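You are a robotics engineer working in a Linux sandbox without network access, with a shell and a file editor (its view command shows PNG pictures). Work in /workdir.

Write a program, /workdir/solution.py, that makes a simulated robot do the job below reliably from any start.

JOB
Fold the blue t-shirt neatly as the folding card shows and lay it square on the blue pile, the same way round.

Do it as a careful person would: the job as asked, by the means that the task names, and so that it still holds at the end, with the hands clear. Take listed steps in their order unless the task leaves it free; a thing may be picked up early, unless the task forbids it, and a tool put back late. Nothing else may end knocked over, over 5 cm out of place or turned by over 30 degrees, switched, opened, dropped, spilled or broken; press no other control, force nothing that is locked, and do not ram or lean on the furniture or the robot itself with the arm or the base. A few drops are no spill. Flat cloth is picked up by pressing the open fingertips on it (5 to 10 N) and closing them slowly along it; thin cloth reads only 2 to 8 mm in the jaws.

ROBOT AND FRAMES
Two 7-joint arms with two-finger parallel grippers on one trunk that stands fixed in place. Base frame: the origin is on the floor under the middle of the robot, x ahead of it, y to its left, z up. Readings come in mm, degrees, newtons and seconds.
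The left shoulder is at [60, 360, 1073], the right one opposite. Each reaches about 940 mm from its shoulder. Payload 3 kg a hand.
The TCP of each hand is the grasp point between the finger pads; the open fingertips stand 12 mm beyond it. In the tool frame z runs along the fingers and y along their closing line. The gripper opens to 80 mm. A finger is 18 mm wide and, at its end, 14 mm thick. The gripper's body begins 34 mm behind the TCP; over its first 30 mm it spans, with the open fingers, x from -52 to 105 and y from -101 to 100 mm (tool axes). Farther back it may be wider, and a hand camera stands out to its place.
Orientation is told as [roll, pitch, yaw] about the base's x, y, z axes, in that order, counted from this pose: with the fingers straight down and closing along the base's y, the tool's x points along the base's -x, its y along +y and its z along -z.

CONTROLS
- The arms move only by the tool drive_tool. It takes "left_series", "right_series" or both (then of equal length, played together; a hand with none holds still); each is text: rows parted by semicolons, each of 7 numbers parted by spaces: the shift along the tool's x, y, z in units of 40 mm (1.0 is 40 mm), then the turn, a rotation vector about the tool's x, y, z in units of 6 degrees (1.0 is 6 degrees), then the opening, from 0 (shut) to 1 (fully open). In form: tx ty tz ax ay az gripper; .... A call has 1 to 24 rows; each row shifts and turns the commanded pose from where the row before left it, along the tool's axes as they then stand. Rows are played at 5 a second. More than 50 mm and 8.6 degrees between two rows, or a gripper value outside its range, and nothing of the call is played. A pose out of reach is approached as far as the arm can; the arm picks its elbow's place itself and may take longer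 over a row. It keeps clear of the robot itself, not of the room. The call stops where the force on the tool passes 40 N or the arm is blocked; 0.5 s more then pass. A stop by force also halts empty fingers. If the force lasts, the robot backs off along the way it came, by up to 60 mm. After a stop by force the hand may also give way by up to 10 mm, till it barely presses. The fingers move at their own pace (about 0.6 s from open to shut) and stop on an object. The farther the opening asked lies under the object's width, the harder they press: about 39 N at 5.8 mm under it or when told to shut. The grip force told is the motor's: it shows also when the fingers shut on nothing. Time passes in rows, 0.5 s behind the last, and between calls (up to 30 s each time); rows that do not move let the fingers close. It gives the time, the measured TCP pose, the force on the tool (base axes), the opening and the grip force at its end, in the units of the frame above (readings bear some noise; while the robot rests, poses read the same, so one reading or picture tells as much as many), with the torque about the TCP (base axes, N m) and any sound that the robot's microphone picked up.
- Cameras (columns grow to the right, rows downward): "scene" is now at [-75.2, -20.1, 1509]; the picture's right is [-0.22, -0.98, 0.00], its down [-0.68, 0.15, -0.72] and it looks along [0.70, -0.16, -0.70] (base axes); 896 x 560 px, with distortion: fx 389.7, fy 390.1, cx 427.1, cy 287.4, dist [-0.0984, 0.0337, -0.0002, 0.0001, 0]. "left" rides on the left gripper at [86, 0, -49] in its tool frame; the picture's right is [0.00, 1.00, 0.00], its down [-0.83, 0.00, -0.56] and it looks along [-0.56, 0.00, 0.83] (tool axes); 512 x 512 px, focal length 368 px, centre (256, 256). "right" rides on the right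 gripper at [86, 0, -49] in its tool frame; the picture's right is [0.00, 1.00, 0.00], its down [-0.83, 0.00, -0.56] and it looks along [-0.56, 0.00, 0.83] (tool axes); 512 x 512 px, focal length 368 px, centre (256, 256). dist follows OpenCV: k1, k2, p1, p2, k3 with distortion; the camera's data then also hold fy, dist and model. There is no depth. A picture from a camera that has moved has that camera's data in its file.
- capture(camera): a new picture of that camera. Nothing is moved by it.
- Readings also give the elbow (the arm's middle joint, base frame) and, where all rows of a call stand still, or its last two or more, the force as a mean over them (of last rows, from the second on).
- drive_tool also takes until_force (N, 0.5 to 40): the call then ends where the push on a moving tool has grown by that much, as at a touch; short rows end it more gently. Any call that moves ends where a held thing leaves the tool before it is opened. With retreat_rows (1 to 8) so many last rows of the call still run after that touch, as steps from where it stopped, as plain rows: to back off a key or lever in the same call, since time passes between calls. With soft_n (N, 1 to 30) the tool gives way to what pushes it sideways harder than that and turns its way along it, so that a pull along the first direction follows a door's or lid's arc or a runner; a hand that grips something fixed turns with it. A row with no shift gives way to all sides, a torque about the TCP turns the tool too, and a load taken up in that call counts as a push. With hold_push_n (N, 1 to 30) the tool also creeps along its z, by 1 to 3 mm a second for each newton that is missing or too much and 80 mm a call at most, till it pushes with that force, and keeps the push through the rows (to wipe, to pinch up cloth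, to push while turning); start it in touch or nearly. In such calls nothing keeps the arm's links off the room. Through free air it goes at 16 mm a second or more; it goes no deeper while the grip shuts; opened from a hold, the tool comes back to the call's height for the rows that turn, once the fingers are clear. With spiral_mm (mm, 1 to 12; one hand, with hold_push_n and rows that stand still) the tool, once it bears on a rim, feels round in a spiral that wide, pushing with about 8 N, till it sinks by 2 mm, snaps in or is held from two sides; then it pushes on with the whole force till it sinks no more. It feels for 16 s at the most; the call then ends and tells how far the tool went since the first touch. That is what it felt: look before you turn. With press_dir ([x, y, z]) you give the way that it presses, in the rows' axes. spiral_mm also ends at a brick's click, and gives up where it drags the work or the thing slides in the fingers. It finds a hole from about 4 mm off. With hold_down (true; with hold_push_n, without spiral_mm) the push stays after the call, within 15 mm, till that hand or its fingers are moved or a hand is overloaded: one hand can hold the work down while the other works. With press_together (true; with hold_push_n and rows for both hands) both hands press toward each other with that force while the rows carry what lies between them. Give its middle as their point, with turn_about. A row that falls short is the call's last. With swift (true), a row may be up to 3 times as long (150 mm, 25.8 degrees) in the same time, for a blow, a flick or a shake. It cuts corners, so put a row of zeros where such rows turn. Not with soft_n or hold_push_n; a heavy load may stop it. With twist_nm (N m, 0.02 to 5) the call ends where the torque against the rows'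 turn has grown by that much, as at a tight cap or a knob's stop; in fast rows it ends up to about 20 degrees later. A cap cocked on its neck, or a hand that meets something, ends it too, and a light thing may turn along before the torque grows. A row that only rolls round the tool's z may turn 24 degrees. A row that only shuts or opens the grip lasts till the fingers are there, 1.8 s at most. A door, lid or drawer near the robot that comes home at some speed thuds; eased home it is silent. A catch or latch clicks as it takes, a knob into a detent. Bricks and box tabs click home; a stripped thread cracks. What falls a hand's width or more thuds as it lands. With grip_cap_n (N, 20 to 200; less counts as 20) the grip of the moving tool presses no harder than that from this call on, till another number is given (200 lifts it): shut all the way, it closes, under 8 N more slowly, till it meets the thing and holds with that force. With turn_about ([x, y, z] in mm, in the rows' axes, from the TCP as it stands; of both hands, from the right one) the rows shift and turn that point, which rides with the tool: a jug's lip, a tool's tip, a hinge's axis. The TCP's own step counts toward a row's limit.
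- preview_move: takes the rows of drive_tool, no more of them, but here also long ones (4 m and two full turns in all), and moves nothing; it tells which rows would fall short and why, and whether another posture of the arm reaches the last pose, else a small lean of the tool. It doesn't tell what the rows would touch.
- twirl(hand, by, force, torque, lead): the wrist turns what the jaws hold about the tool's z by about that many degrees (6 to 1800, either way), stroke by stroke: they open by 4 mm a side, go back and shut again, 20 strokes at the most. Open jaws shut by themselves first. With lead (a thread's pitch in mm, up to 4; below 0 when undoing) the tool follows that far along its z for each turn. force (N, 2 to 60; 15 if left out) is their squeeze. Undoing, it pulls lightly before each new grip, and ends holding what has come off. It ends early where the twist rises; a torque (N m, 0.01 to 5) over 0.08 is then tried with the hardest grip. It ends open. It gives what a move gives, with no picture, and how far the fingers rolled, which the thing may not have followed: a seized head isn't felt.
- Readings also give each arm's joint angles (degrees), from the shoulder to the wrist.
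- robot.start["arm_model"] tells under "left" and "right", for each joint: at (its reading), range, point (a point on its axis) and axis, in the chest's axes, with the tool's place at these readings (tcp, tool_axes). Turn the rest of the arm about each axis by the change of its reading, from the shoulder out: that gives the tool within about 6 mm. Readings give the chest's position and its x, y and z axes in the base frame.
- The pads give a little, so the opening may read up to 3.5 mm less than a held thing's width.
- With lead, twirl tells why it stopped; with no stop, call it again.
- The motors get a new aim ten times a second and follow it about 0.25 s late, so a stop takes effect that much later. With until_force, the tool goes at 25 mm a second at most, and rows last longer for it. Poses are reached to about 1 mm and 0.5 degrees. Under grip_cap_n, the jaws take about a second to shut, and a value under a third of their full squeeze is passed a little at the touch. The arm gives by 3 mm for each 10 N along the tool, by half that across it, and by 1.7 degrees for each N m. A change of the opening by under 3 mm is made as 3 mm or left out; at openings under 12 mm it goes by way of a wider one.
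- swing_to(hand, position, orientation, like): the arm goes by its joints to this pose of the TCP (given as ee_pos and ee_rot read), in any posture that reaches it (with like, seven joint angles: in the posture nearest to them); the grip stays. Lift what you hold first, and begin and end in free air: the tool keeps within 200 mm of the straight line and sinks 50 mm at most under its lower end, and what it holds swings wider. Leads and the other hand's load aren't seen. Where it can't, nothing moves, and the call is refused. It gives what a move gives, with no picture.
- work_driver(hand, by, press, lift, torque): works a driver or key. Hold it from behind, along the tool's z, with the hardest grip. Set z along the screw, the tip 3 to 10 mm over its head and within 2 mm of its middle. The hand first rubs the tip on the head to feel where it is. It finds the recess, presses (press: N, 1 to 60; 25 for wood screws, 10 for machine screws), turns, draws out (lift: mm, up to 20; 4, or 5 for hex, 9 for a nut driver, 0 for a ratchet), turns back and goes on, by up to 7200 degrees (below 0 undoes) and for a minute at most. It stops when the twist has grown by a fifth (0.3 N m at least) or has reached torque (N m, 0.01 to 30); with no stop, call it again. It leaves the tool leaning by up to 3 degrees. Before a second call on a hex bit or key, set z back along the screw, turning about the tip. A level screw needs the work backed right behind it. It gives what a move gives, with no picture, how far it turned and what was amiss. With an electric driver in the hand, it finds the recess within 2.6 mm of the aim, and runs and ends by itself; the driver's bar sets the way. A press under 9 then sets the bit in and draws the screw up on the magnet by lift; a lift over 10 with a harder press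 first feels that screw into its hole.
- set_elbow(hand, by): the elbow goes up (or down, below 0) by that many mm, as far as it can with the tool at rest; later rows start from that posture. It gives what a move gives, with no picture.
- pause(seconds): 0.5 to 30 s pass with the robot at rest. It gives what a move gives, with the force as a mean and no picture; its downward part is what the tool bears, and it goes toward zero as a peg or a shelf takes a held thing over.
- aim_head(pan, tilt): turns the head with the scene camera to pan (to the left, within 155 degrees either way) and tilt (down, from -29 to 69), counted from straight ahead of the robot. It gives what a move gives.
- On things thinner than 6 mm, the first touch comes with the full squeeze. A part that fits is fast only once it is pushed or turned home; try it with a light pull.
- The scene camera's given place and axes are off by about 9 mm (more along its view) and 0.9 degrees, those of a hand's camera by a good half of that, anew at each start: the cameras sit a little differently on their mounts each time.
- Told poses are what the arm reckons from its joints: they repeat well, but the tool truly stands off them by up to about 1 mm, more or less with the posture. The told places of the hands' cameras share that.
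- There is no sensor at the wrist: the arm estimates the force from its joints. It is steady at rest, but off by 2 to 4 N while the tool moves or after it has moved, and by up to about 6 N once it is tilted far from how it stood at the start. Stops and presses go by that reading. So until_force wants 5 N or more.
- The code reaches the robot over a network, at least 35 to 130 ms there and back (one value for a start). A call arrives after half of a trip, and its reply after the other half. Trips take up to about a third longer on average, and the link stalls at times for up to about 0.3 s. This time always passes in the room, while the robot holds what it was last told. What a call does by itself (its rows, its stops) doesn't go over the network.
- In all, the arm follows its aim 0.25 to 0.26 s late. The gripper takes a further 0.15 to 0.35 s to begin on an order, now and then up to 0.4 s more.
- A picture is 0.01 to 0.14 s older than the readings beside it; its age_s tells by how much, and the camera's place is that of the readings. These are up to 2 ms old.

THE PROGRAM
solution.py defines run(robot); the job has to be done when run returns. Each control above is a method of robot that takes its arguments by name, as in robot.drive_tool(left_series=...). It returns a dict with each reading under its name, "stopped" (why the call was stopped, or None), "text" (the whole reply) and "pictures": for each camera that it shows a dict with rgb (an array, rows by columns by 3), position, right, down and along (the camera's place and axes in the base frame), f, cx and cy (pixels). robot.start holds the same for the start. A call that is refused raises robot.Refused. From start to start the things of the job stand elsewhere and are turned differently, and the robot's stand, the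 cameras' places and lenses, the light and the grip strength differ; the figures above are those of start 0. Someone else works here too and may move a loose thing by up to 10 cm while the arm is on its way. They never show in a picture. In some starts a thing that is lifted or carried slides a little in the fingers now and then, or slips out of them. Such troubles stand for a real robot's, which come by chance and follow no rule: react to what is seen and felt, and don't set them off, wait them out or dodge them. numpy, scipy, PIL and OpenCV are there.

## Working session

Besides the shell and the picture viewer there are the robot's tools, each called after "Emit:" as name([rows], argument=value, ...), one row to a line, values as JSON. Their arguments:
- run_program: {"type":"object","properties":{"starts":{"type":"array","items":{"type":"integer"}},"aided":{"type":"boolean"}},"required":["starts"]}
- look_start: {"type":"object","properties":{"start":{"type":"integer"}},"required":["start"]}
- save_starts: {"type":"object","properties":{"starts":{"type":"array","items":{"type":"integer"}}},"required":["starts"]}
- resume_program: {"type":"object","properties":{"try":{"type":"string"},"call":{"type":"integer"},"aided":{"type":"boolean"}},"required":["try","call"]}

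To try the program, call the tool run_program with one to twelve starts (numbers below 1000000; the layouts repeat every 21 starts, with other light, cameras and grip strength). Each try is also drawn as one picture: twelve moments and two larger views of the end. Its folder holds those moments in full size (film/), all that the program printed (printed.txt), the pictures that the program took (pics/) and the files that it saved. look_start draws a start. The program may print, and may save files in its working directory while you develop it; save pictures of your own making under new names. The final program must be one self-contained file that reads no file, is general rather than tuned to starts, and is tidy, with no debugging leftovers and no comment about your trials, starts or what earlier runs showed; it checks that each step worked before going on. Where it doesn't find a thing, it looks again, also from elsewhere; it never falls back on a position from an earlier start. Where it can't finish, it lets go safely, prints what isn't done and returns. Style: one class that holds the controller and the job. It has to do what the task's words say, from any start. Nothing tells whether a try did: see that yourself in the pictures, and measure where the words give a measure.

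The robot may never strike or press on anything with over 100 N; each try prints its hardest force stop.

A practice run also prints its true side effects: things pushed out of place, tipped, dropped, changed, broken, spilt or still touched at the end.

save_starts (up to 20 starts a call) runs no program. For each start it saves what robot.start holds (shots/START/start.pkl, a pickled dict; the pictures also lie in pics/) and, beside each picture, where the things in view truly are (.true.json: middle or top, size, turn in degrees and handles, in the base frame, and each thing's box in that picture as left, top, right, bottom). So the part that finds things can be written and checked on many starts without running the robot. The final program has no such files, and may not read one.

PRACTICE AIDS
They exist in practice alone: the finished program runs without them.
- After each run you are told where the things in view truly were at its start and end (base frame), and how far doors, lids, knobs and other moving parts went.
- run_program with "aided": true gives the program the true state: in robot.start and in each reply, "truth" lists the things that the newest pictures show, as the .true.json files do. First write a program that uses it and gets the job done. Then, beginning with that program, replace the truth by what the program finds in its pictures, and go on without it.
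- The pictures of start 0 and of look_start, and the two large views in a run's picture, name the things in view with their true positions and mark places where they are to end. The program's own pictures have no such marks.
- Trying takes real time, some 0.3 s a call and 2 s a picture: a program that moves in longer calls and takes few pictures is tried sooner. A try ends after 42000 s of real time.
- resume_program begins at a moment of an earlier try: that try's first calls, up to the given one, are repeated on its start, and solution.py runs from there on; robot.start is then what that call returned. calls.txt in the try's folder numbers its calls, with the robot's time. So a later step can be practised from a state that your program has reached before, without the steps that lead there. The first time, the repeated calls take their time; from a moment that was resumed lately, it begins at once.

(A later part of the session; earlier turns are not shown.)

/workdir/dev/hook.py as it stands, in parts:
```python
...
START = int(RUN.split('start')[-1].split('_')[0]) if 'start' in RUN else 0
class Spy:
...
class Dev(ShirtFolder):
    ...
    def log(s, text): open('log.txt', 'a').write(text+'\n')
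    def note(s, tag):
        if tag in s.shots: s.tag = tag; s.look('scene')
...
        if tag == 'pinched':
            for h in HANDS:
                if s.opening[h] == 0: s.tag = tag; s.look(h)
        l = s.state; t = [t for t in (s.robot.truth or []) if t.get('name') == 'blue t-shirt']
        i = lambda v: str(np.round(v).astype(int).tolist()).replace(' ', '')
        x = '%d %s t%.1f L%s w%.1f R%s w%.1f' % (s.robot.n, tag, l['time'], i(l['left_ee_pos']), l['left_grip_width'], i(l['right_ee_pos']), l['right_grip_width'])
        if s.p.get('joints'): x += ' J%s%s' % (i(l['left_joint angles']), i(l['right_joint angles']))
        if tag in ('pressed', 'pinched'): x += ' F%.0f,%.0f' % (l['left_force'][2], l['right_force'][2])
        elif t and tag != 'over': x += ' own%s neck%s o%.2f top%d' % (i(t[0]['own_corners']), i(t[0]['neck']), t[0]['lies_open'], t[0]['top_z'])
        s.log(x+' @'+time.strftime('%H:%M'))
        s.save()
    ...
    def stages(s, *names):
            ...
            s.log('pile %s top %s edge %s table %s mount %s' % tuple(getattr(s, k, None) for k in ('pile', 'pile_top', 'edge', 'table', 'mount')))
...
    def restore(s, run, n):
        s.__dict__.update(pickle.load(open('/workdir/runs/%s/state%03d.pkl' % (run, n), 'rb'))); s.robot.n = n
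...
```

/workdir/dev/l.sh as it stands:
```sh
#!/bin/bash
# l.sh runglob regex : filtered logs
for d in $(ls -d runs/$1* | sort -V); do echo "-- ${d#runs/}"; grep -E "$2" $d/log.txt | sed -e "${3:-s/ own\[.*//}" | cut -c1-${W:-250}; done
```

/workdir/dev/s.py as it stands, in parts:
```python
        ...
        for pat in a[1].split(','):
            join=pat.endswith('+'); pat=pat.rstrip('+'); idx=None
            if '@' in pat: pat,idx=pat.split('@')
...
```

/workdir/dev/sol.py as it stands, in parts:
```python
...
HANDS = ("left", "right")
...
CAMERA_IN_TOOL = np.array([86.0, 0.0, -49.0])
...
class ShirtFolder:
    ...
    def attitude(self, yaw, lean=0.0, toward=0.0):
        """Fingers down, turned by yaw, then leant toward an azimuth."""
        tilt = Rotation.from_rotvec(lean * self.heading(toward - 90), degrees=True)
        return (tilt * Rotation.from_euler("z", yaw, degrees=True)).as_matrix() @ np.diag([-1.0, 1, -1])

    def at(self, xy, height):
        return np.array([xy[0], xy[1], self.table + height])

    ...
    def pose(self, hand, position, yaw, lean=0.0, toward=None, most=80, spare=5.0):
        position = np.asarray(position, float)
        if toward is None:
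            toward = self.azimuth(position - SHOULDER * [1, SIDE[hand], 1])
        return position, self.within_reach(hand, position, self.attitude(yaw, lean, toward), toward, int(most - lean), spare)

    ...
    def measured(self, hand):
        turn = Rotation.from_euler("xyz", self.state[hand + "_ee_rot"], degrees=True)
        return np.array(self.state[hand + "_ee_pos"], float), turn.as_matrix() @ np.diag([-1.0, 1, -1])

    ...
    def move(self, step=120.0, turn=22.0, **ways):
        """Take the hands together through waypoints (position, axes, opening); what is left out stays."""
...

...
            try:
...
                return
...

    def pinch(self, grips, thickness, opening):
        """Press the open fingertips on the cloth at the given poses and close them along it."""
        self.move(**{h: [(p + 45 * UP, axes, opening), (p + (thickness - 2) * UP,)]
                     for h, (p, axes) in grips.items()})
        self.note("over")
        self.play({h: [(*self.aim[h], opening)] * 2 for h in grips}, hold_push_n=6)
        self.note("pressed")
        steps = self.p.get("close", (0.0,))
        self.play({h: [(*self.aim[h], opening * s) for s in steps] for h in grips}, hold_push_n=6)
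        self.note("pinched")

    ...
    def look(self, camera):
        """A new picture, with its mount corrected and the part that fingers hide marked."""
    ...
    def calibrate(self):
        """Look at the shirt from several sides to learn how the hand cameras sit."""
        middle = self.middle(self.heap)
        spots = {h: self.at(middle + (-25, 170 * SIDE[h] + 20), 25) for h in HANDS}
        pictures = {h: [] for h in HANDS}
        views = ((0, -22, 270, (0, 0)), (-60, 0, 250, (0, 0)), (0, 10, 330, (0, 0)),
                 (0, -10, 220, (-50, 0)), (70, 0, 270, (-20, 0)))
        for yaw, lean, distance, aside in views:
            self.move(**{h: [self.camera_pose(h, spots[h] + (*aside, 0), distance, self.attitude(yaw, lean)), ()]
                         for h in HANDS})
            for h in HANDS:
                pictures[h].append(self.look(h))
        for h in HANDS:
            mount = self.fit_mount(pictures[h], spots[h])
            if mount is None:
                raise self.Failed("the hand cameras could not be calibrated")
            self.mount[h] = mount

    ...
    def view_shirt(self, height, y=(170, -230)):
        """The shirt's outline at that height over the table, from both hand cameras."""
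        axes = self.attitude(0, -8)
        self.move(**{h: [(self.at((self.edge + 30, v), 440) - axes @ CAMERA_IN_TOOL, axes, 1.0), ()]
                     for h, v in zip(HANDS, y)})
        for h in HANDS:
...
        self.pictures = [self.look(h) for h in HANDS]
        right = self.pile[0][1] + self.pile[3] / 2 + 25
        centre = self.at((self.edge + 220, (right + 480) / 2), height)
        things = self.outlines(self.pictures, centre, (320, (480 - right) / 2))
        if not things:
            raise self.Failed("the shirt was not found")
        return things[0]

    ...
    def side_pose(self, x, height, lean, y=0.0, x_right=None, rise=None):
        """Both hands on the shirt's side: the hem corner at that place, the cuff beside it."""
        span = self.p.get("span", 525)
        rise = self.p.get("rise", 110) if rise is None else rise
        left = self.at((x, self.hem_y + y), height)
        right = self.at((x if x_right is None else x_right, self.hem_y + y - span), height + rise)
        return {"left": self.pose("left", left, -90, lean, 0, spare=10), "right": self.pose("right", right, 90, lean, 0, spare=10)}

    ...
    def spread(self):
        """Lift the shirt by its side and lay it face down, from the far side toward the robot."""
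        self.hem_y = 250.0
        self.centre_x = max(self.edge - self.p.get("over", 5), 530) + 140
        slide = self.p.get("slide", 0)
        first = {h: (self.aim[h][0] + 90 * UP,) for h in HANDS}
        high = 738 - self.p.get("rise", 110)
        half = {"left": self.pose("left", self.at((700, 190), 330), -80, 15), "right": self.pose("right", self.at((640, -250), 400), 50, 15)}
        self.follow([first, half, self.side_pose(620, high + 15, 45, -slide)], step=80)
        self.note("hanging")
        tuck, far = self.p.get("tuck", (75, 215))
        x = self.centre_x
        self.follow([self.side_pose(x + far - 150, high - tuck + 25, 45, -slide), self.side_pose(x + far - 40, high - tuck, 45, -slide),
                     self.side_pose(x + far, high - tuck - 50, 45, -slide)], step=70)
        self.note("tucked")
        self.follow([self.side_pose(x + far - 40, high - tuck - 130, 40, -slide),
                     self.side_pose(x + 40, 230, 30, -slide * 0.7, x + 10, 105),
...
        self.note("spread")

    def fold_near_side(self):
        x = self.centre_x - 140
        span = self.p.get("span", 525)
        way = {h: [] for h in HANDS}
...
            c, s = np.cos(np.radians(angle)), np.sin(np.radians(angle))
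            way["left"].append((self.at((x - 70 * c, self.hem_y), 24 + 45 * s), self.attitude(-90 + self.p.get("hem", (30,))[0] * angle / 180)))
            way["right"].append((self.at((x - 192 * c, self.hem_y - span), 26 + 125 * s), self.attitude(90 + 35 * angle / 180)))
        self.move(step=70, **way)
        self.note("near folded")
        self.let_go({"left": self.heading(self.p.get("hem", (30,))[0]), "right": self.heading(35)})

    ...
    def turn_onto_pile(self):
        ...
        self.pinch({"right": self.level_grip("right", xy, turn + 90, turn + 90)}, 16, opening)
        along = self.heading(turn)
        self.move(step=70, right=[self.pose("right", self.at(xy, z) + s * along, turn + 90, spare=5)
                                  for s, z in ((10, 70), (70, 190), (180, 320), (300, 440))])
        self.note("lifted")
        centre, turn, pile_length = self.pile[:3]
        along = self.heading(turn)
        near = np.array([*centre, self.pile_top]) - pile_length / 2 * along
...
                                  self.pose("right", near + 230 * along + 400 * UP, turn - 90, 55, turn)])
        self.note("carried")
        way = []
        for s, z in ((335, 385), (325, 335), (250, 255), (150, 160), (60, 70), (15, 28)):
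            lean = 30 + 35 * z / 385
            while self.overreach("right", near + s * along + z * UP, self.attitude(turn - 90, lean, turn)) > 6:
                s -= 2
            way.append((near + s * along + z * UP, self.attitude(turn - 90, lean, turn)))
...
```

```bash
cd /workdir; dev/l.sh 015 . | grep -v "found\|^pile" | sed -e 's/ w[0-9.]*//g'
```

```text
-- 015_start3
2 == survey t2.4 L[402,619,1100] R[399,-620,1100] J[-13,-24,-22,137,-10,66,-29][-14,-24,-21,137,-9,65,-30]
17 == calibrate t12.6 L[699,-38,940] R[699,-377,939] J[40,46,-11,70,9,64,98][-5,24,4,106,-2,50,-70]
20 == find_front_edge t15.2 L[640,30,1035] R[648,-355,1034] J[23,44,5,56,10,104,27][5,29,-6,81,2,100,-1]
24 == find_pile t19.4 L[639,30,1035] R[767,-628,1112] J[23,44,5,57,10,104,27][-13,36,-4,64,-20,75,-102]
  pinch {'left': ([846.0, 61.0, 819.0], 19), 'right': ([657.0, -216.0, 817.0], 0)}
28 == take_side t23.6 L[846,60,828] R[657,-215,824] J[10,72,18,46,-2,50,-49][20,32,-6,113,6,35,14]
29 hanging t27.3 L[621,251,1447] R[621,-275,1557] J[-4,-16,14,98,-4,53,-78][17,-5,-5,68,-9,73,-79]
30 tucked t28.9 L[885,249,1310] R[885,-276,1419] J[0,34,14,55,-19,46,-74][13,30,-12,56,-2,28,-81]
31 spread t35.0 L[466,250,835] R[329,-275,844] J[0,8,10,157,-30,6,-50][-38,-39,88,174,89,31,-126]
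31 == spread t35.0 L[466,250,835] R[329,-275,844] J[0,8,10,157,-30,6,-50][-38,-39,88,174,89,31,-126]
32 near folded t38.2 L[601,250,829] R[720,-274,833] J[-3,24,14,126,-11,30,-41][-128,-56,127,97,53,56,-147]
35 == fold_near_side t42.7 L[643,274,942] R[761,-246,944] J[-7,17,16,118,-6,47,-48][-130,-53,122,83,46,70,-139]
36 viewed t45.5 L[641,170,1120] R[638,-230,1122] J[5,15,14,91,-1,82,19][-104,-50,87,92,48,98,-18]
  pinch {'left': ([875.0, 263.0, 818.0], 7), 'right': ([902.0, -322.0, 819.0], 15)}
38 far folded t49.9 L[756,262,829] R[725,-322,831] J[-21,52,37,87,-36,53,-153][-131,-58,124,96,56,58,-207]
41 == fold_far_side t53.9 L[756,302,941] R[725,-361,943] J[-28,42,42,88,-30,62,-159][-131,-47,119,97,45,64,-206]
42 viewed t56.4 L[641,170,1120] R[638,-230,1121] J[-4,16,25,91,-4,82,21][-105,-59,81,91,56,104,-22]
  pinch {'left': ([784.0, 260.0, 819.0], 19), 'right': ([560.0, 254.0, 819.0], 19)}
44 hem up t61.0 L[787,256,1135] R[560,257,1136] J[-36,35,56,81,-20,61,-27][-90,-67,89,60,76,83,-17]
45 hem folded t64.2 L[787,-112,842] R[562,-109,842] J[16,74,33,50,-34,38,20][-78,-71,102,129,103,62,-54]
48 == fold_hem t69.4 L[786,-160,955] R[561,-160,954] J[20,69,33,44,-33,41,22][-74,-66,86,134,90,70,-55]
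49 viewed t71.2 L[641,150,1121] R[638,-191,1121] J[-17,20,43,89,-10,84,27][-104,-59,82,89,57,105,-18]
  pinch {'right': ([669.0, 166.0, 818.0], 3)}
52 lifted t77.7 L[451,601,1100] R[668,-132,1246] J[-46,-17,13,132,4,64,-35][-113,-52,84,63,58,111,-4]
53 carried t80.9 L[451,600,1100] R[830,-674,1185] J[-46,-17,13,132,4,64,-35][-159,-59,98,75,107,61,25]
   SHORT call 54 {'right': ([927.0, -674.0, 1118.0], [872.0, -672.0, 1179.0])} right hand out of reach, approached as far as the arm can: row 2 (row 2: joint 1 at its end (1 is at the shoulder); short by 25.0 mm and 2.0 degrees)
54 touched down t82.0 L[451,600,1100] R[872,-672,1179] J[-46,-17,13,132,4,64,-35][-164,-72,90,66,122,62,30]
55 laid t85.5 L[451,600,1100] R[617,-676,811] J[-46,-17,13,132,4,64,-35][-144,-81,105,117,123,70,-2]
57 == turn_onto_pile t88.3 L[451,600,1100] R[567,-676,941] J[-46,-17,13,132,4,64,-35][-137,-74,90,128,110,79,-1]
-- 015_start7
2 == survey t2.5 L[400,619,1100] R[400,-620,1100] J[1,-27,-34,137,-16,67,-24][-18,-23,-18,137,-8,65,-31]
17 == calibrate t13.4 L[582,-89,940] R[580,-429,939] J[58,34,-21,92,14,56,103][3,7,-11,131,2,42,-79]
20 == find_front_edge t16.5 L[537,-28,1033] R[537,-408,1034] J[39,30,-8,80,19,96,30][8,9,-13,110,-1,91,-6]
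24 == find_pile t19.8 L[537,-28,1033] R[686,-631,1113] J[39,30,-8,80,19,96,30][-6,19,-15,91,-18,64,-103]
  pinch {'left': ([745.0, -8.0, 817.0], 0), 'right': ([555.0, -280.0, 817.0], 0)}
28 == take_side t23.8 L[745,-9,825] R[556,-279,825] J[28,61,1,59,0,60,-36][21,19,-11,137,8,25,8]
29 hanging t26.7 L[621,250,1447] R[621,-274,1557] J[16,-15,-2,97,-12,55,-73][24,-5,-11,68,-10,73,-79]
30 tucked t28.3 L[884,250,1310] R[884,-276,1421] J[11,32,-4,56,-5,45,-79][18,31,-18,56,4,28,-84]
   SHORT call 31 {'left': ([465.0, 250.0, 835.0], [465.0, 249.0, 835.0]), 'right': ([320.0, -275.0, 840.0], [330.0, -275.0, 847.0])} right hand out of reach, approached as far as the arm can: row 14 (row 14: joint 4 at its end (1 is at the shoulder);
31 spread t33.7 L[465,249,835] R[330,-275,847] J[20,8,-7,158,-14,5,-63][-37,-39,86,174,88,31,-125]
31 == spread t33.7 L[465,249,835] R[330,-275,847] J[20,8,-7,158,-14,5,-63][-37,-39,86,174,88,31,-125]
32 near folded t36.2 L[600,250,828] R[722,-276,832] J[16,24,-4,127,4,29,-52][-128,-58,125,96,55,58,-147]
35 == fold_near_side t39.8 L[644,274,940] R[762,-246,943] J[13,16,-5,118,2,46,-54][-129,-54,120,82,48,71,-139]
36 viewed t41.9 L[617,170,1120] R[617,-230,1119] J[24,10,-6,97,4,81,17][-100,-52,83,97,49,99,-20]
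  pinch {'left': ([875.0, 263.0, 818.0], 7), 'right': ([902.0, -322.0, 819.0], 15)}
38 far folded t46.6 L[755,262,828] R[727,-322,830] J[-11,47,23,89,-22,48,-160][-129,-61,121,95,59,60,-208]
41 == fold_far_side t50.2 L[756,302,941] R[727,-362,941] J[-16,37,26,89,-18,59,-165][-132,-48,118,96,46,65,-206]
42 viewed t52.8 L[618,170,1119] R[617,-229,1120] J[9,10,10,97,1,81,19][-101,-60,78,96,56,104,-23]
  pinch {'left': ([784.0, 260.0, 819.0], 19), 'right': ([550.0, 254.0, 819.0], 19)}
44 hem up t56.8 L[787,257,1135] R[553,256,1134] J[-31,31,48,82,-13,60,-30][-88,-66,90,63,74,81,-18]
45 hem folded t59.3 L[786,-111,841] R[553,-112,840] J[18,72,28,51,-28,37,18][-77,-69,103,131,103,60,-56]
48 == fold_hem t63.6 L[786,-161,954] R[553,-160,952] J[23,68,28,44,-27,41,20][-73,-64,86,135,89,68,-55]
49 viewed t65.5 L[618,150,1120] R[617,-190,1119] J[-13,14,36,95,-5,81,24][-99,-58,81,94,55,103,-18]
  pinch {'right': ([669.0, 166.0, 818.0], 3)}
52 lifted t72.3 L[452,600,1099] R[670,-133,1244] J[-35,-17,4,132,1,64,-32][-114,-52,85,62,56,110,-4]
53 carried t75.5 L[452,600,1100] R[769,-698,1186] J[-35,-16,4,132,1,64,-32][-154,-53,96,88,105,63,16]
   SHORT call 54 {'right': ([863.0, -700.0, 1120.0], [858.0, -697.0, 1173.0])} right hand out of reach, approached as far as the arm can: row 3 (row 3: joint 1 at its end (1 is at the shoulder); short by 16.0 mm and 2.0 degrees)
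54 touched down t77.0 L[452,600,1100] R[858,-697,1173] J[-35,-17,4,132,1,64,-32][-164,-74,88,70,130,63,24]
55 laid t80.7 L[452,600,1100] R[553,-706,812] J[-35,-16,4,132,1,64,-32][-146,-84,103,125,126,78,-8]
57 == turn_onto_pile t83.5 L[452,600,1100] R[502,-706,941] J[-35,-16,4,132,1,64,-32][-141,-78,86,134,111,88,-7]
```

```bash
cd /workdir
python - <<'E'
s=open('dev/sol.py').read()
s=s.replace('''                     self.side_pose(x - 110, 90, 20, -slide * 0.3, x - 220, 60),
                     self.side_pose(x - 205, 30, 10, 0, x - 350, 5)], step=70)''','''                     self.side_pose(x - 100, 105, 15, -slide * 0.3, x - 175, 100),
                     self.side_pose(x - 198, 42, 0, 0, max(x - 292, 385), 72)], step=70)''')
s=s.replace('for angle in (50, 95, 140, 180):','for angle in (70, 105, 145, 180):')
s=s.replace('''    def pinch(self, grips''','''    def relax(self, hand):
        """Bring an elbow that has wandered aside back up."""
        if abs(self.state[hand + "_joint angles"][2]) > 60:
            try:
                self.state.update(self.robot.swing_to(
                    hand=hand, position=list(self.state[hand + "_ee_pos"]),
                    orientation=list(self.state[hand + "_ee_rot"]), like=[0, 20, 0, 90, 0, 80, 0]))
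            except self.robot.Refused:
                return
            self.aim[hand] = self.measured(hand)

    def pinch(self, grips''')
s=s.replace('''        self.pictures = [self.look(h) for h in HANDS]
        right =''','''        for h in HANDS:
            self.relax(h)
        self.pictures = [self.look(h) for h in HANDS]
        right =''')
s=s.replace('''        self.move(step=70, right=[self.pose("right", near + 130 * along + (0, 300, 410), turn - 50, 25, spare=5),''','''        self.move(step=70, **self.p.get("watch", {}), right=[self.pose("right", near + 130 * along + (0, 300, 410), turn - 50, 25, spare=5),''')
open('dev/sol.py','w').write(s)
h=open('dev/hook.py').read()
h=h.replace("        if tag == 'pinched':","        if tag in ('carried', 'touched down', 'laid') and s.p.get('watch'): s.tag = tag; s.look('left')\n        if tag == 'pinched':")
h=h.replace("    def restore(","""    def final(s):
        axes = s.attitude(90, 22, -90)
        s.move(right=[(s.at(s.pile[0] + (-30, 0), 480) - axes @ CAMERA_IN_TOOL, axes, 1.0), ()]); s.look('right'); s.look('left')
    def watch(s):
        s.p['watch'] = dict(left=[((620, 400, 1080), s.attitude(-45, 20, -60)), ((720, 120, 1020), s.attitude(-90, 45, -90))])
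    def restore(""")
open('dev/hook.py','w').write(h)
E
cat > dev/r4.py <<'E'
def run(robot):
    s = Dev(Spy(robot)); k=START%12; s.watch(); s.p['joints']=1
    s.p.update(tuck=[(75,215),(55,215),(75,215),(95,215),(75,215),(75,245)][k%6], slide=[0,0,40][k%3], flip=[1,1,1,0][k%4],
               last=[(24,.85),(14,.6),(24,.85),(34,1.)][(k//3)%4], close=(0.,) if k%2 else (.5,0.), hem=(30 if k not in (2,5,7,11) else 0,9,22,.38))
    s.log(str({a:b for a,b in s.p.items() if a!='watch'}))
    s.stages('survey','calibrate','find_front_edge','feel_table','find_pile','take_side','spread','fold_near_side','fold_far_side','fold_hem','turn_onto_pile','final')
E
cat dev/sol.py dev/hook.py dev/r3.py > solution.py; python -c "import solution"
```

```text
(no output)
```

Emit:
run_program(starts=[7], aided=true)

```text
start 7: the program ran to its end; ended at 82 s after 57 calls; force stops 0; side effects: none; picture: runs/016_start7/film.png
truly, at the start (base frame, mm): blue t-shirt middle [676.0, -253.0, 755.0], its own corners (two of the hem, then the upper outer ends) [[750.0, 17.0, 755.0], [721.0, 6.0, 742.0], [786.0, -146.0, 771.0], [543.0, -285.0, 751.0]], the middle of its top edge [698.0, -404.0, 747.0], 32% lying open
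truly, at the end (base frame, mm): blue t-shirt middle [676.0, -253.0, 755.0], its own corners (two of the hem, then the upper outer ends) [[750.0, 17.0, 755.0], [721.0, 6.0, 742.0], [786.0, -146.0, 771.0], [543.0, -285.0, 751.0]], the middle of its top edge [698.0, -404.0, 747.0], 32% lying open; folded blue t-shirt middle [716.0, -699.0, 769.0], turned -90.0 degrees; folded blue t-shirt middle [722.0, -707.0, 749.0], turned -92.0 degrees
```

```bash
cd /workdir; ls runs | tail -1; dev/l.sh 016 . | grep -v "found\|^pile" | sed -e 's/ w[0-9.]*//g' | tail -22
```

```text
016_start7
29 hanging t24.3 L[621,251,1448] R[620,-276,1559] J[16,-15,-3,97,-13,55,-73][24,-5,-12,67,-10,74,-79]
30 tucked t27.0 L[885,250,1307] R[886,-275,1419] J[11,33,-5,56,-5,44,-80][17,31,-17,55,3,28,-84]
31 spread t31.0 L[472,250,847] R[385,-275,919] J[13,6,2,151,0,22,-75][27,-22,-15,167,-9,34,-69]
31 == spread t31.0 L[472,250,847] R[385,-275,919] J[13,6,2,151,0,22,-75][27,-22,-15,167,-9,34,-69]
32 near folded t33.9 L[600,249,829] R[723,-275,832] J[17,24,-6,127,5,30,-52][21,40,-15,99,14,43,-126]
35 == fold_near_side t37.4 L[643,275,941] R[763,-247,944] J[15,16,-7,118,3,46,-54][22,37,-17,85,12,59,-122]
36 viewed t39.3 L[617,170,1120] R[617,-230,1119] J[25,10,-8,97,4,81,16][47,9,-37,101,7,80,8]
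  pinch {'left': ([875.0, 263.0, 818.0], 7), 'right': ([902.0, -322.0, 819.0], 15)}
38 far folded t44.0 L[755,262,828] R[727,-321,829] J[-10,47,21,89,-21,48,-161][4,39,0,99,0,42,-177]
41 == fold_far_side t47.8 L[756,303,941] R[727,-362,941] J[-14,36,23,89,-16,58,-166][0,28,0,99,0,53,-180]
42 viewed t50.5 L[616,169,1120] R[617,-230,1119] J[12,10,7,96,1,81,19][25,8,-13,101,3,80,11]
  pinch {'left': ([784.0, 260.0, 819.0], 19), 'right': ([550.0, 254.0, 819.0], 19)}
44 hem up t54.7 L[787,257,1135] R[553,256,1135] J[-31,31,48,81,-13,60,-31][52,34,0,67,-3,59,8]
45 hem folded t57.4 L[786,-110,841] R[553,-110,841] J[18,72,28,51,-28,37,18][20,21,10,137,32,4,-26]
48 == fold_hem t61.5 L[787,-160,954] R[553,-160,953] J[23,68,28,43,-26,41,19][16,2,7,142,22,19,-20]
49 viewed t63.4 L[617,150,1120] R[617,-190,1119] J[-10,13,34,95,-4,81,24][13,9,3,98,2,80,16]
  pinch {'right': ([669.0, 166.0, 818.0], 3)}
52 lifted t70.7 L[452,599,1100] R[670,-134,1246] J[-36,-16,4,132,1,64,-32][16,20,5,66,-1,94,21]
53 carried t73.9 L[452,598,1100] R[769,-700,1186] J[-36,-16,4,132,1,64,-32][-16,22,-13,89,60,30,21]
54 touched down t76.2 L[452,598,1100] R[864,-700,1121] J[-36,-16,4,132,1,64,-32][-19,42,-7,67,68,26,17]
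55 laid t79.2 L[452,598,1100] R[553,-703,814] J[-36,-16,4,132,1,64,-32][-26,31,-7,120,89,20,-25]
57 == turn_onto_pile t81.9 L[452,598,1100] R[503,-704,945] J[-36,-16,4,132,1,64,-32][-24,8,-13,135,63,24,-4]
```

```bash
cd /workdir; cat dev/sol.py dev/hook.py dev/r4.py > solution.py; python -c "import solution"; cp dev/sol.py dev/sol_017.py
```

```text
(no output)
```

Emit:
run_program(starts=[0,1,2,3,4,5,6,7,8,9,10,11], aided=true)

```text
start 0: the program ran to its end; ended at 133 s after 99 calls; force stops 0; side effects: none; picture: runs/017_start0/film.png
truly, at the start (base frame, mm): blue t-shirt middle [755.0, -169.0, 755.0], its own corners (two of the hem, then the upper outer ends) [[814.0, 105.0, 755.0], [786.0, 92.0, 742.0], [859.0, -56.0, 771.0], [624.0, -208.0, 751.0]], the middle of its top edge [786.0, -319.0, 747.0], 32% lying open
truly, at the end (base frame, mm): blue t-shirt middle [807.0, -699.0, 807.0], its own corners (two of the hem, then the upper outer ends) [[856.0, -626.0, 781.0], [909.0, -745.0, 790.0], [964.0, -729.0, 810.0], [853.0, -679.0, 795.0]], the middle of its top edge [900.0, -689.0, 790.0], 21% lying open; folded blue t-shirt middle [767.0, -701.0, 769.0], turned -87.0 degrees; folded blue t-shirt middle [772.0, -706.0, 749.0], turned -89.0 degrees

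start 1: the program ran to its end; ended at 126 s after 100 calls; force stops 0; side effects: none; picture: runs/017_start1/film.png
truly, at the start (base frame, mm): blue t-shirt middle [750.0, -189.0, 755.0], its own corners (two of the hem, then the upper outer ends) [[829.0, 80.0, 755.0], [800.0, 69.0, 742.0], [863.0, -84.0, 771.0], [617.0, -219.0, 751.0]], the middle of its top edge [770.0, -341.0, 747.0], 32% lying open
truly, at the end (base frame, mm): blue t-shirt middle [731.0, -100.0, 748.0], its own corners (two of the hem, then the upper outer ends) [[645.0, 263.0, 744.0], [863.0, 224.0, 742.0], [789.0, -250.0, 741.0], [758.0, -295.0, 749.0]], the middle of its top edge [725.0, -382.0, 742.0], 59% lying open; folded blue t-shirt middle [766.0, -670.0, 769.0], turned -90.0 degrees; folded blue t-shirt middle [773.0, -679.0, 749.0], turned -93.0 degrees

start 2: the program ran to its end; ended at 135 s after 100 calls; force stops 0; side effects: none; picture: runs/017_start2/film.png
truly, at the start (base frame, mm): blue t-shirt middle [661.0, -207.0, 755.0], its own corners (two of the hem, then the upper outer ends) [[732.0, 64.0, 755.0], [703.0, 53.0, 742.0], [770.0, -99.0, 771.0], [528.0, -241.0, 751.0]], the middle of its top edge [685.0, -358.0, 747.0], 32% lying open
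truly, at the end (base frame, mm): blue t-shirt middle [703.0, -99.0, 748.0], its own corners (two of the hem, then the upper outer ends) [[646.0, 267.0, 757.0], [825.0, 213.0, 768.0], [792.0, -237.0, 741.0], [733.0, -295.0, 746.0]], the middle of its top edge [678.0, -381.0, 750.0], 56% lying open; folded blue t-shirt middle [711.0, -717.0, 769.0], turned -89.0 degrees; folded blue t-shirt middle [718.0, -724.0, 749.0], turned -92.0 degrees

start 3: the program ran to its end; ended at 107 s after 98 calls; force stops 0; side effects: none; picture: runs/017_start3/film.png
truly, at the start (base frame, mm): blue t-shirt middle [777.0, -188.0, 755.0], its own corners (two of the hem, then the upper outer ends) [[853.0, 82.0, 755.0], [824.0, 71.0, 742.0], [888.0, -82.0, 771.0], [644.0, -219.0, 751.0]], the middle of its top edge [799.0, -340.0, 747.0], 32% lying open
truly, at the end (base frame, mm): blue t-shirt middle [728.0, -75.0, 749.0], its own corners (two of the hem, then the upper outer ends) [[628.0, 272.0, 745.0], [811.0, 237.0, 745.0], [745.0, -203.0, 741.0], [767.0, -265.0, 753.0]], the middle of its top edge [735.0, -325.0, 755.0], 54% lying open; folded blue t-shirt middle [771.0, -671.0, 769.0], turned -89.0 degrees; folded blue t-shirt middle [779.0, -679.0, 749.0], turned -92.0 degrees

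start 4: the program ran to its end; ended at 141 s after 98 calls; force stops 0; side effects: none; picture: runs/017_start4/film.png
truly, at the start (base frame, mm): blue t-shirt middle [745.0, -171.0, 755.0], its own corners (two of the hem, then the upper outer ends) [[781.0, 108.0, 755.0], [754.0, 93.0, 742.0], [840.0, -49.0, 771.0], [618.0, -220.0, 751.0]], the middle of its top edge [788.0, -317.0, 747.0], 32% lying open
truly, at the end (base frame, mm): blue t-shirt middle [827.0, -637.0, 807.0], its own corners (two of the hem, then the upper outer ends) [[760.0, -629.0, 787.0], [808.0, -664.0, 786.0], [963.0, -725.0, 787.0], [787.0, -524.0, 741.0]], the middle of its top edge [834.0, -538.0, 748.0], 20% lying open; folded blue t-shirt middle [765.0, -695.0, 769.0], turned -86.0 degrees; folded blue t-shirt middle [771.0, -699.0, 749.0], turned -89.0 degrees

start 5: the program ran to its end; ended at 113 s after 98 calls; force stops 1, the hardest at 47 N; side effects: none; picture: runs/017_start5/film.png
truly, at the start (base frame, mm): blue t-shirt middle [717.0, -244.0, 755.0], its own corners (two of the hem, then the upper outer ends) [[774.0, 31.0, 755.0], [746.0, 18.0, 742.0], [821.0, -130.0, 771.0], [587.0, -285.0, 751.0]], the middle of its top edge [749.0, -394.0, 747.0], 32% lying open
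truly, at the end (base frame, mm): blue t-shirt middle [761.0, -701.0, 804.0], its own corners (two of the hem, then the upper outer ends) [[840.0, -673.0, 781.0], [824.0, -820.0, 792.0], [912.0, -768.0, 790.0], [821.0, -587.0, 780.0]], the middle of its top edge [829.0, -745.0, 781.0], 24% lying open; folded blue t-shirt middle [710.0, -704.0, 769.0], turned -89.0 degrees; folded blue t-shirt middle [716.0, -712.0, 749.0], turned -91.0 degrees

start 6: the program ran to its end; ended at 121 s after 98 calls; force stops 0; side effects: none; picture: runs/017_start6/film.png
truly, at the start (base frame, mm): blue t-shirt middle [779.0, -184.0, 755.0], its own corners (two of the hem, then the upper outer ends) [[844.0, 89.0, 755.0], [815.0, 77.0, 742.0], [885.0, -73.0, 771.0], [647.0, -221.0, 751.0]], the middle of its top edge [806.0, -335.0, 747.0], 32% lying open
truly, at the end (base frame, mm): blue t-shirt middle [809.0, -647.0, 802.0], its own corners (two of the hem, then the upper outer ends) [[937.0, -624.0, 781.0], [850.0, -669.0, 781.0], [953.0, -777.0, 763.0], [847.0, -511.0, 768.0]], the middle of its top edge [900.0, -687.0, 783.0], 24% lying open; folded blue t-shirt middle [768.0, -655.0, 769.0], turned -92.0 degrees; folded blue t-shirt middle [773.0, -667.0, 749.0], turned -95.0 degrees

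start 7: the program ran to its end; ended at 111 s after 98 calls; force stops 0; side effects: none; picture: runs/017_start7/film.png
truly, at the start (base frame, mm): blue t-shirt middle [676.0, -253.0, 755.0], its own corners (two of the hem, then the upper outer ends) [[750.0, 17.0, 755.0], [721.0, 6.0, 742.0], [786.0, -146.0, 771.0], [543.0, -285.0, 751.0]], the middle of its top edge [698.0, -404.0, 747.0], 32% lying open
truly, at the end (base frame, mm): blue t-shirt middle [758.0, -704.0, 801.0], its own corners (two of the hem, then the upper outer ends) [[860.0, -645.0, 781.0], [796.0, -750.0, 781.0], [903.0, -861.0, 768.0], [805.0, -601.0, 785.0]], the middle of its top edge [833.0, -710.0, 781.0], 24% lying open; folded blue t-shirt middle [716.0, -699.0, 769.0], turned -90.0 degrees; folded blue t-shirt middle [722.0, -707.0, 749.0], turned -92.0 degrees

start 8: the program ran to its end; ended at 131 s after 98 calls; force stops 0; side effects: none; picture: runs/017_start8/film.png
truly, at the start (base frame, mm): blue t-shirt middle [745.0, -171.0, 755.0], its own corners (two of the hem, then the upper outer ends) [[782.0, 107.0, 755.0], [755.0, 92.0, 742.0], [840.0, -50.0, 771.0], [618.0, -221.0, 751.0]], the middle of its top edge [788.0, -318.0, 747.0], 32% lying open
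truly, at the end (base frame, mm): blue t-shirt middle [805.0, -642.0, 805.0], its own corners (two of the hem, then the upper outer ends) [[888.0, -632.0, 782.0], [889.0, -735.0, 788.0], [969.0, -623.0, 783.0], [791.0, -571.0, 780.0]], the middle of its top edge [950.0, -659.0, 794.0], 23% lying open; folded blue t-shirt middle [760.0, -654.0, 769.0], turned -89.0 degrees; folded blue t-shirt middle [766.0, -662.0, 749.0], turned -91.0 degrees

start 9: the program ran to its end; ended at 129 s after 99 calls; force stops 0; side effects: none; picture: runs/017_start9/film.png
truly, at the start (base frame, mm): blue t-shirt middle [729.0, -206.0, 755.0], its own corners (two of the hem, then the upper outer ends) [[778.0, 71.0, 755.0], [750.0, 57.0, 742.0], [829.0, -89.0, 771.0], [599.0, -249.0, 751.0]], the middle of its top edge [765.0, -354.0, 747.0], 32% lying open
truly, at the end (base frame, mm): blue t-shirt middle [812.0, -71.0, 753.0], its own corners (two of the hem, then the upper outer ends) [[819.0, 206.0, 742.0], [794.0, -108.0, 785.0], [777.0, -147.0, 744.0], [850.0, -200.0, 758.0]], the middle of its top edge [800.0, -305.0, 742.0], 33% lying open; folded blue t-shirt middle [749.0, -745.0, 769.0], turned -88.0 degrees; folded blue t-shirt middle [756.0, -751.0, 749.0], turned -91.0 degrees

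start 10: the program ran to its end; ended at 117 s after 99 calls; force stops 1, the hardest at 42 N; side effects: none; picture: runs/017_start10/film.png
truly, at the start (base frame, mm): blue t-shirt middle [760.0, -206.0, 755.0], its own corners (two of the hem, then the upper outer ends) [[842.0, 62.0, 755.0], [813.0, 52.0, 742.0], [874.0, -102.0, 771.0], [626.0, -234.0, 751.0]], the middle of its top edge [778.0, -358.0, 747.0], 32% lying open; folded blue t-shirt middle [710.0, -654.0, 769.0], turned -89.0 degrees; folded blue t-shirt middle [716.0, -662.0, 749.0], turned -91.0 degrees
truly, at the end (base frame, mm): blue t-shirt middle [675.0, -2.0, 751.0], its own corners (two of the hem, then the upper outer ends) [[635.0, 275.0, 772.0], [607.0, 274.0, 752.0], [863.0, 28.0, 741.0], [724.0, -258.0, 751.0]], the middle of its top edge [739.0, -253.0, 742.0], 48% lying open; folded blue t-shirt middle [710.0, -654.0, 769.0], turned -89.0 degrees; folded blue t-shirt middle [716.0, -662.0, 749.0], turned -91.0 degrees

start 11: the program ran to its end; ended at 119 s after 99 calls; force stops 0; side effects: none; picture: runs/017_start11/film.png
truly, at the start (base frame, mm): blue t-shirt middle [711.0, -231.0, 755.0], its own corners (two of the hem, then the upper outer ends) [[756.0, 47.0, 755.0], [729.0, 32.0, 742.0], [809.0, -112.0, 771.0], [582.0, -276.0, 751.0]], the middle of its top edge [749.0, -378.0, 747.0], 32% lying open
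truly, at the end (base frame, mm): blue t-shirt middle [809.0, -646.0, 813.0], its own corners (two of the hem, then the upper outer ends) [[741.0, -652.0, 788.0], [805.0, -652.0, 802.0], [853.0, -641.0, 780.0], [773.0, -536.0, 753.0]], the middle of its top edge [809.0, -557.0, 746.0], 18% lying open; folded blue t-shirt middle [752.0, -702.0, 769.0], turned -86.0 degrees; folded blue t-shirt middle [757.0, -706.0, 749.0], turned -89.0 degrees
```

```bash
cd /workdir; python dev/s.py 017 viewed+@0,foldfarside+@0 4 330 450,1020,-480,380,746 >/dev/null; ls runs/017_start0/v | grep jpg | tr '\n' ' '; python dev/s.py 017 foldfarside+@0 4 320 480,1000,-460,340,746; W=330 dev/l.sh 017_start0 . 's/ J\[[^ ]*//' | tail -n +7 | grep -v " over "
```

```text
002_survey_scene.jpg 004_calibrate_left.jpg 005_calibrate_right.jpg 007_calibrate_left.jpg 008_calibrate_right.jpg 010_calibrate_left.jpg 011_calibrate_right.jpg 013_calibrate_left.jpg 014_calibrate_right.jpg 016_calibrate_left.jpg 017_calibrate_right.jpg 019_findfrontedge_left.jpg 020_findfrontedge_right.jpg 025_findpile_right.jpg 027_findpile_right.jpg 029_takeside_left.jpg 030_takeside_right.jpg 034_pinched_left.jpg 035_pinched_right.jpg 037_hanging_scene.jpg 039_tucked_scene.jpg 041_spread_scene.jpg 043_nearfolded_scene.jpg 048_foldfarside_left.jpg 049_foldfarside_right.jpg 053_pinched_left.jpg 054_pinched_right.jpg 056_farfolded_scene.jpg 061_foldhem_left.jpg 062_foldhem_right.jpg 066_pinched_left.jpg 067_pinched_right.jpg 069_hemup_scene.jpg 071_hemfolded_scene.jpg 077_turnontopile_left.jpg 078_turnontopile_right.jpg 083_pinched_right.jpg 085_lifted_scene.jpg 087_carried_scene.jpg 088_carried_left.jpg 090_toucheddown_scene.jpg 091_toucheddown_left.jpg 093_laid_scene.jpg 094_laid_left.jpg 098_final_right.jpg 099_final_left.jpg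 27 == find_pile t25.7 L[650,272,901] w80.2 R[733,-617,1113] w80.2 own[[814,105,755],[786,92,742],[859,-56,771],[624,-208,751]] neck[786,-319,747] o0.32 top796 @20:41
32 pressed t30.8 L[811,80,759] w30.8 R[636,-204,756] w30.0 F6,1 @20:43
35 pinched t37.4 L[811,79,759] w2.7 R[636,-204,755] w1.9 F6,6 @20:51
35 == take_side t37.4 L[811,79,759] w2.7 R[636,-204,755] w1.9 own[[809,97,747],[795,97,741],[860,-56,771],[632,-204,742]] neck[785,-318,747] o0.31 top796 @20:51
   found (([814.8, 102.4]), ([ 623.2, -189. ]), 13.230355743045454, (([817.7, 100.5]), ([ 619. , -196.3])))
37 hanging t40.6 L[620,248,1379] w2.7 R[625,-275,1490] w1.9 own[[632,268,1375],[631,246,914],[575,-207,778],[635,-279,1481]] neck[628,-329,1108] o0.13 top1486 @20:53
39 tucked t42.7 L[910,248,1238] w2.7 R[910,-276,1352] w1.9 own[[923,268,1232],[986,243,775],[854,-211,741],[923,-281,1345]] neck[1000,-282,975] o0.17 top1348 @20:54
41 spread t46.2 L[498,251,778] w2.7 R[401,-274,854] w1.9 own[[502,271,766],[859,247,742],[814,-219,741],[402,-279,840]] neck[718,-334,752] o0.77 top849 @20:57
41 == spread t46.2 L[498,251,778] w2.7 R[401,-274,854] w1.9 own[[502,271,766],[859,247,742],[814,-219,741],[402,-279,840]] neck[718,-334,752] o0.77 top849 @20:57
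43 near folded t48.5 L[626,251,760] w2.7 R[747,-275,768] w1.5 own[[618,271,748],[859,247,742],[814,-219,741],[749,-279,753]] neck[727,-340,749] o0.60 top779 @20:59
46 == fold_near_side t52.8 L[669,275,872] w79.8 R[788,-247,878] w80.2 own[[652,275,746],[858,248,742],[814,-219,741],[763,-268,750]] neck[727,-338,749] o0.60 top779 @21:01
49 viewed t55.0 L[668,170,1115] w79.8 R[668,-230,1119] w80.2 own[[652,275,746],[858,248,742],[814,-219,741],[763,-268,750]] neck[727,-338,749] o0.60 top779 @21:02
51 pressed t58.3 L[880,247,756] w39.9 R[902,-298,759] w40.3 F5,3 @21:03
54 pinched t64.5 L[880,247,756] w3.4 R[903,-298,758] w3.0 F6,6 @21:08
56 far folded t67.3 L[819,246,763] w2.7 R[814,-296,763] w3.0 own[[641,281,746],[832,257,743],[810,-231,741],[763,-266,754]] neck[722,-342,749] o0.51 top780 @21:10
59 == fold_far_side t72.1 L[820,288,872] w79.8 R[814,-338,874] w79.4 own[[634,314,746],[841,315,742],[844,-142,741],[789,-198,753]] neck[769,-284,746] o0.55 top785 @21:13
   found (([568.4,  -0. ]), ([898.3, 256.7]), 941.1948571803326, {'left': (844.3109431683537, 880.3198571803325, 247.69097953902497), 'right': (853.3956660541529, 905, -297.30902046097503)})
62 viewed t74.9 L[670,169,1116] w79.8 R[669,-230,1117] w79.4 own[[634,314,746],[841,315,742],[844,-142,741],[789,-198,753]] neck[769,-284,746] o0.55 top786 @21:13
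64 pressed t78.6 L[844,321,759] w60.0 R[590,300,759] w59.7 F4,2 @21:14
67 pinched t85.6 L[845,320,758] w3.8 R[592,302,759] w4.6 F7,7 @21:20
69 hem up t87.5 L[848,312,1063] w3.4 R[592,311,1063] w4.2 own[[621,346,1045],[854,305,1050],[805,15,741],[742,-28,754]] neck[705,-111,746] o0.40 top1074 @21:21
   SHORT call 70 {'right': ([591.0, -110.0, 776.0], [591.0, -78.0, 810.0]), 'left': ([847.0, -110.0, 776.0], [847.0, -76.0, 815.0])} left hand out of reach, approached as far as the arm can: row 8 (row 8: the arm would meet the other arm; short by 6.0 mm and 2.0 degrees)
71 hem folded t91.7 L[847,-76,815] w3.4 R[591,-78,810] w4.2 own[[626,-54,797],[859,-85,809],[807,6,741],[745,-39,748]] neck[707,-120,745] o0.30 top832 @21:24
   SHORT call 73 {'left': ([847.0, -126.0, 837.0], [846.0, -86.0, 815.0]), 'right': ([591.0, -128.0, 832.0], [592.0, -99.0, 810.0])} left hand out of reach, approached as far as the arm can: row 1 (row 1: the arm would meet the other arm; short by 13.0 mm and 1.0 degrees)
74 == fold_hem t100.8 L[847,-83,905] w79.4 R[592,-99,900] w80.2 own[[605,-136,753],[858,-87,758],[807,6,741],[746,-39,749]] neck[707,-120,745] o0.31 top799 @21:29
   found (([568. ,  -0.1]), ([890.2,  -0.1]), 336.69097953902497, -285.30902046097503, {'right': ([591.4, 301.5]), 'left': ([847.1, 318.5])})
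78 viewed t105.2 L[668,152,1121] w79.4 R[667,-190,1120] w80.2 own[[605,-136,753],[858,-87,758],[807,6,741],[746,-39,749]] neck[707,-120,745] o0.31 top799 @21:29
81 pressed t111.1 L[450,599,1101] w79.4 R[722,163,764] w68.0 F-1,-0 @21:30
83 pinched t113.3 L[450,598,1101] w79.4 R[726,164,759] w3.4 F-1,6 @21:31
85 lifted t116.2 L[450,598,1100] w79.4 R[734,-136,1177] w3.4 own[[630,-233,811],[792,-242,861],[760,-153,802],[696,-233,915]] neck[714,-232,855] o0.12 top1181 @21:32
88 carried t119.8 L[721,120,1020] w79.4 R[816,-699,1169] w3.4 own[[749,-634,790],[775,-766,845],[860,-724,804],[771,-687,892]] neck[796,-703,842] o0.10 top1171 @21:33
91 touched down t121.7 L[721,120,1021] w79.4 R[912,-694,1104] w3.4 own[[857,-626,781],[934,-739,783],[1001,-707,746],[902,-667,827]] neck[931,-679,783] o0.09 top1106 @21:34
94 laid t124.8 L[721,120,1021] w79.4 R[602,-712,799] w3.4 own[[856,-626,781],[909,-745,791],[960,-728,812],[853,-679,795]] neck[899,-689,792] o0.21 top864 @21:35
96 == turn_onto_pile t129.6 L[721,120,1021] w79.4 R[550,-715,928] w47.9 own[[856,-626,781],[909,-745,790],[964,-729,810],[853,-679,795]] neck[900,-689,790] o0.21 top859 @21:37
   found (([728.8,  24.7]), -88.12212252616882, 324.8909950354329, 375.66698955048196)
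   SHORT call 97 {'right': ([733.0, -641.0, 1143.0], [652.0, -674.0, 1045.0])} right hand out of reach, approached as far as the arm can: row 6 (row 6: joint 7 at its end (1 is at the shoulder); short by 31.0 mm and 19.0 degrees)
99 == final t132.6 L[721,120,1021] w79.4 R[652,-674,1045] w80.2 own[[856,-626,781],[909,-745,790],[964,-729,810],[853,-679,795]] neck[900,-689,790] o0.21 top859 @21:37
pile (array([ 763.3, -702.8]), 3.1798300743103027, 352.62291473923153, 280.9556493949144) top 772.9543884703003 edge 560.1948571803326 table 740.3 mount {'left': array([ 2.8, -7.7,  6. ,  0.2, -0.4,  0.1]), 'right': array([-0.6,  1.6, 10.3, -0.1,  0.2, -0.4])}
```

View /workdir/pics/a.jpg

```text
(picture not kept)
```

```bash
cd /workdir; sed -i "s/join=pat.endswith('+'); pat=pat.rstrip('+'); idx=None/join='+' in pat; pat=pat.replace('+',''); idx=None/" dev/s.py; python dev/s.py 017 foldfarside+@0 4 310 480,1000,-460,340,746; for i in 0 1 2 3 4 5 6 7 8 9 10 11; do head -1 runs/017_start$i/log.txt | cut -c1-150; done
```

```text
{'joints': 1, 'tuck': (75, 215), 'slide': 0, 'flip': 1, 'last': (24, 0.85), 'close': (0.5, 0.0), 'hem': (30, 9, 22, 0.38)}
{'joints': 1, 'tuck': (55, 215), 'slide': 0, 'flip': 1, 'last': (24, 0.85), 'close': (0.0,), 'hem': (30, 9, 22, 0.38)}
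{'joints': 1, 'tuck': (75, 215), 'slide': 40, 'flip': 1, 'last': (24, 0.85), 'close': (0.5, 0.0), 'hem': (0, 9, 22, 0.38)}
{'joints': 1, 'tuck': (95, 215), 'slide': 0, 'flip': 0, 'last': (14, 0.6), 'close': (0.0,), 'hem': (30, 9, 22, 0.38)}
{'joints': 1, 'tuck': (75, 215), 'slide': 0, 'flip': 1, 'last': (14, 0.6), 'close': (0.5, 0.0), 'hem': (30, 9, 22, 0.38)}
{'joints': 1, 'tuck': (75, 245), 'slide': 40, 'flip': 1, 'last': (14, 0.6), 'close': (0.0,), 'hem': (0, 9, 22, 0.38)}
{'joints': 1, 'tuck': (75, 215), 'slide': 0, 'flip': 1, 'last': (24, 0.85), 'close': (0.5, 0.0), 'hem': (30, 9, 22, 0.38)}
{'joints': 1, 'tuck': (55, 215), 'slide': 0, 'flip': 0, 'last': (24, 0.85), 'close': (0.0,), 'hem': (0, 9, 22, 0.38)}
{'joints': 1, 'tuck': (75, 215), 'slide': 40, 'flip': 1, 'last': (24, 0.85), 'close': (0.5, 0.0), 'hem': (30, 9, 22, 0.38)}
{'joints': 1, 'tuck': (95, 215), 'slide': 0, 'flip': 1, 'last': (34, 1.0), 'close': (0.0,), 'hem': (30, 9, 22, 0.38)}
{'joints': 1, 'tuck': (75, 215), 'slide': 0, 'flip': 1, 'last': (34, 1.0), 'close': (0.5, 0.0), 'hem': (30, 9, 22, 0.38)}
{'joints': 1, 'tuck': (75, 245), 'slide': 40, 'flip': 0, 'last': (34, 1.0), 'close': (0.0,), 'hem': (0, 9, 22, 0.38)}
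```

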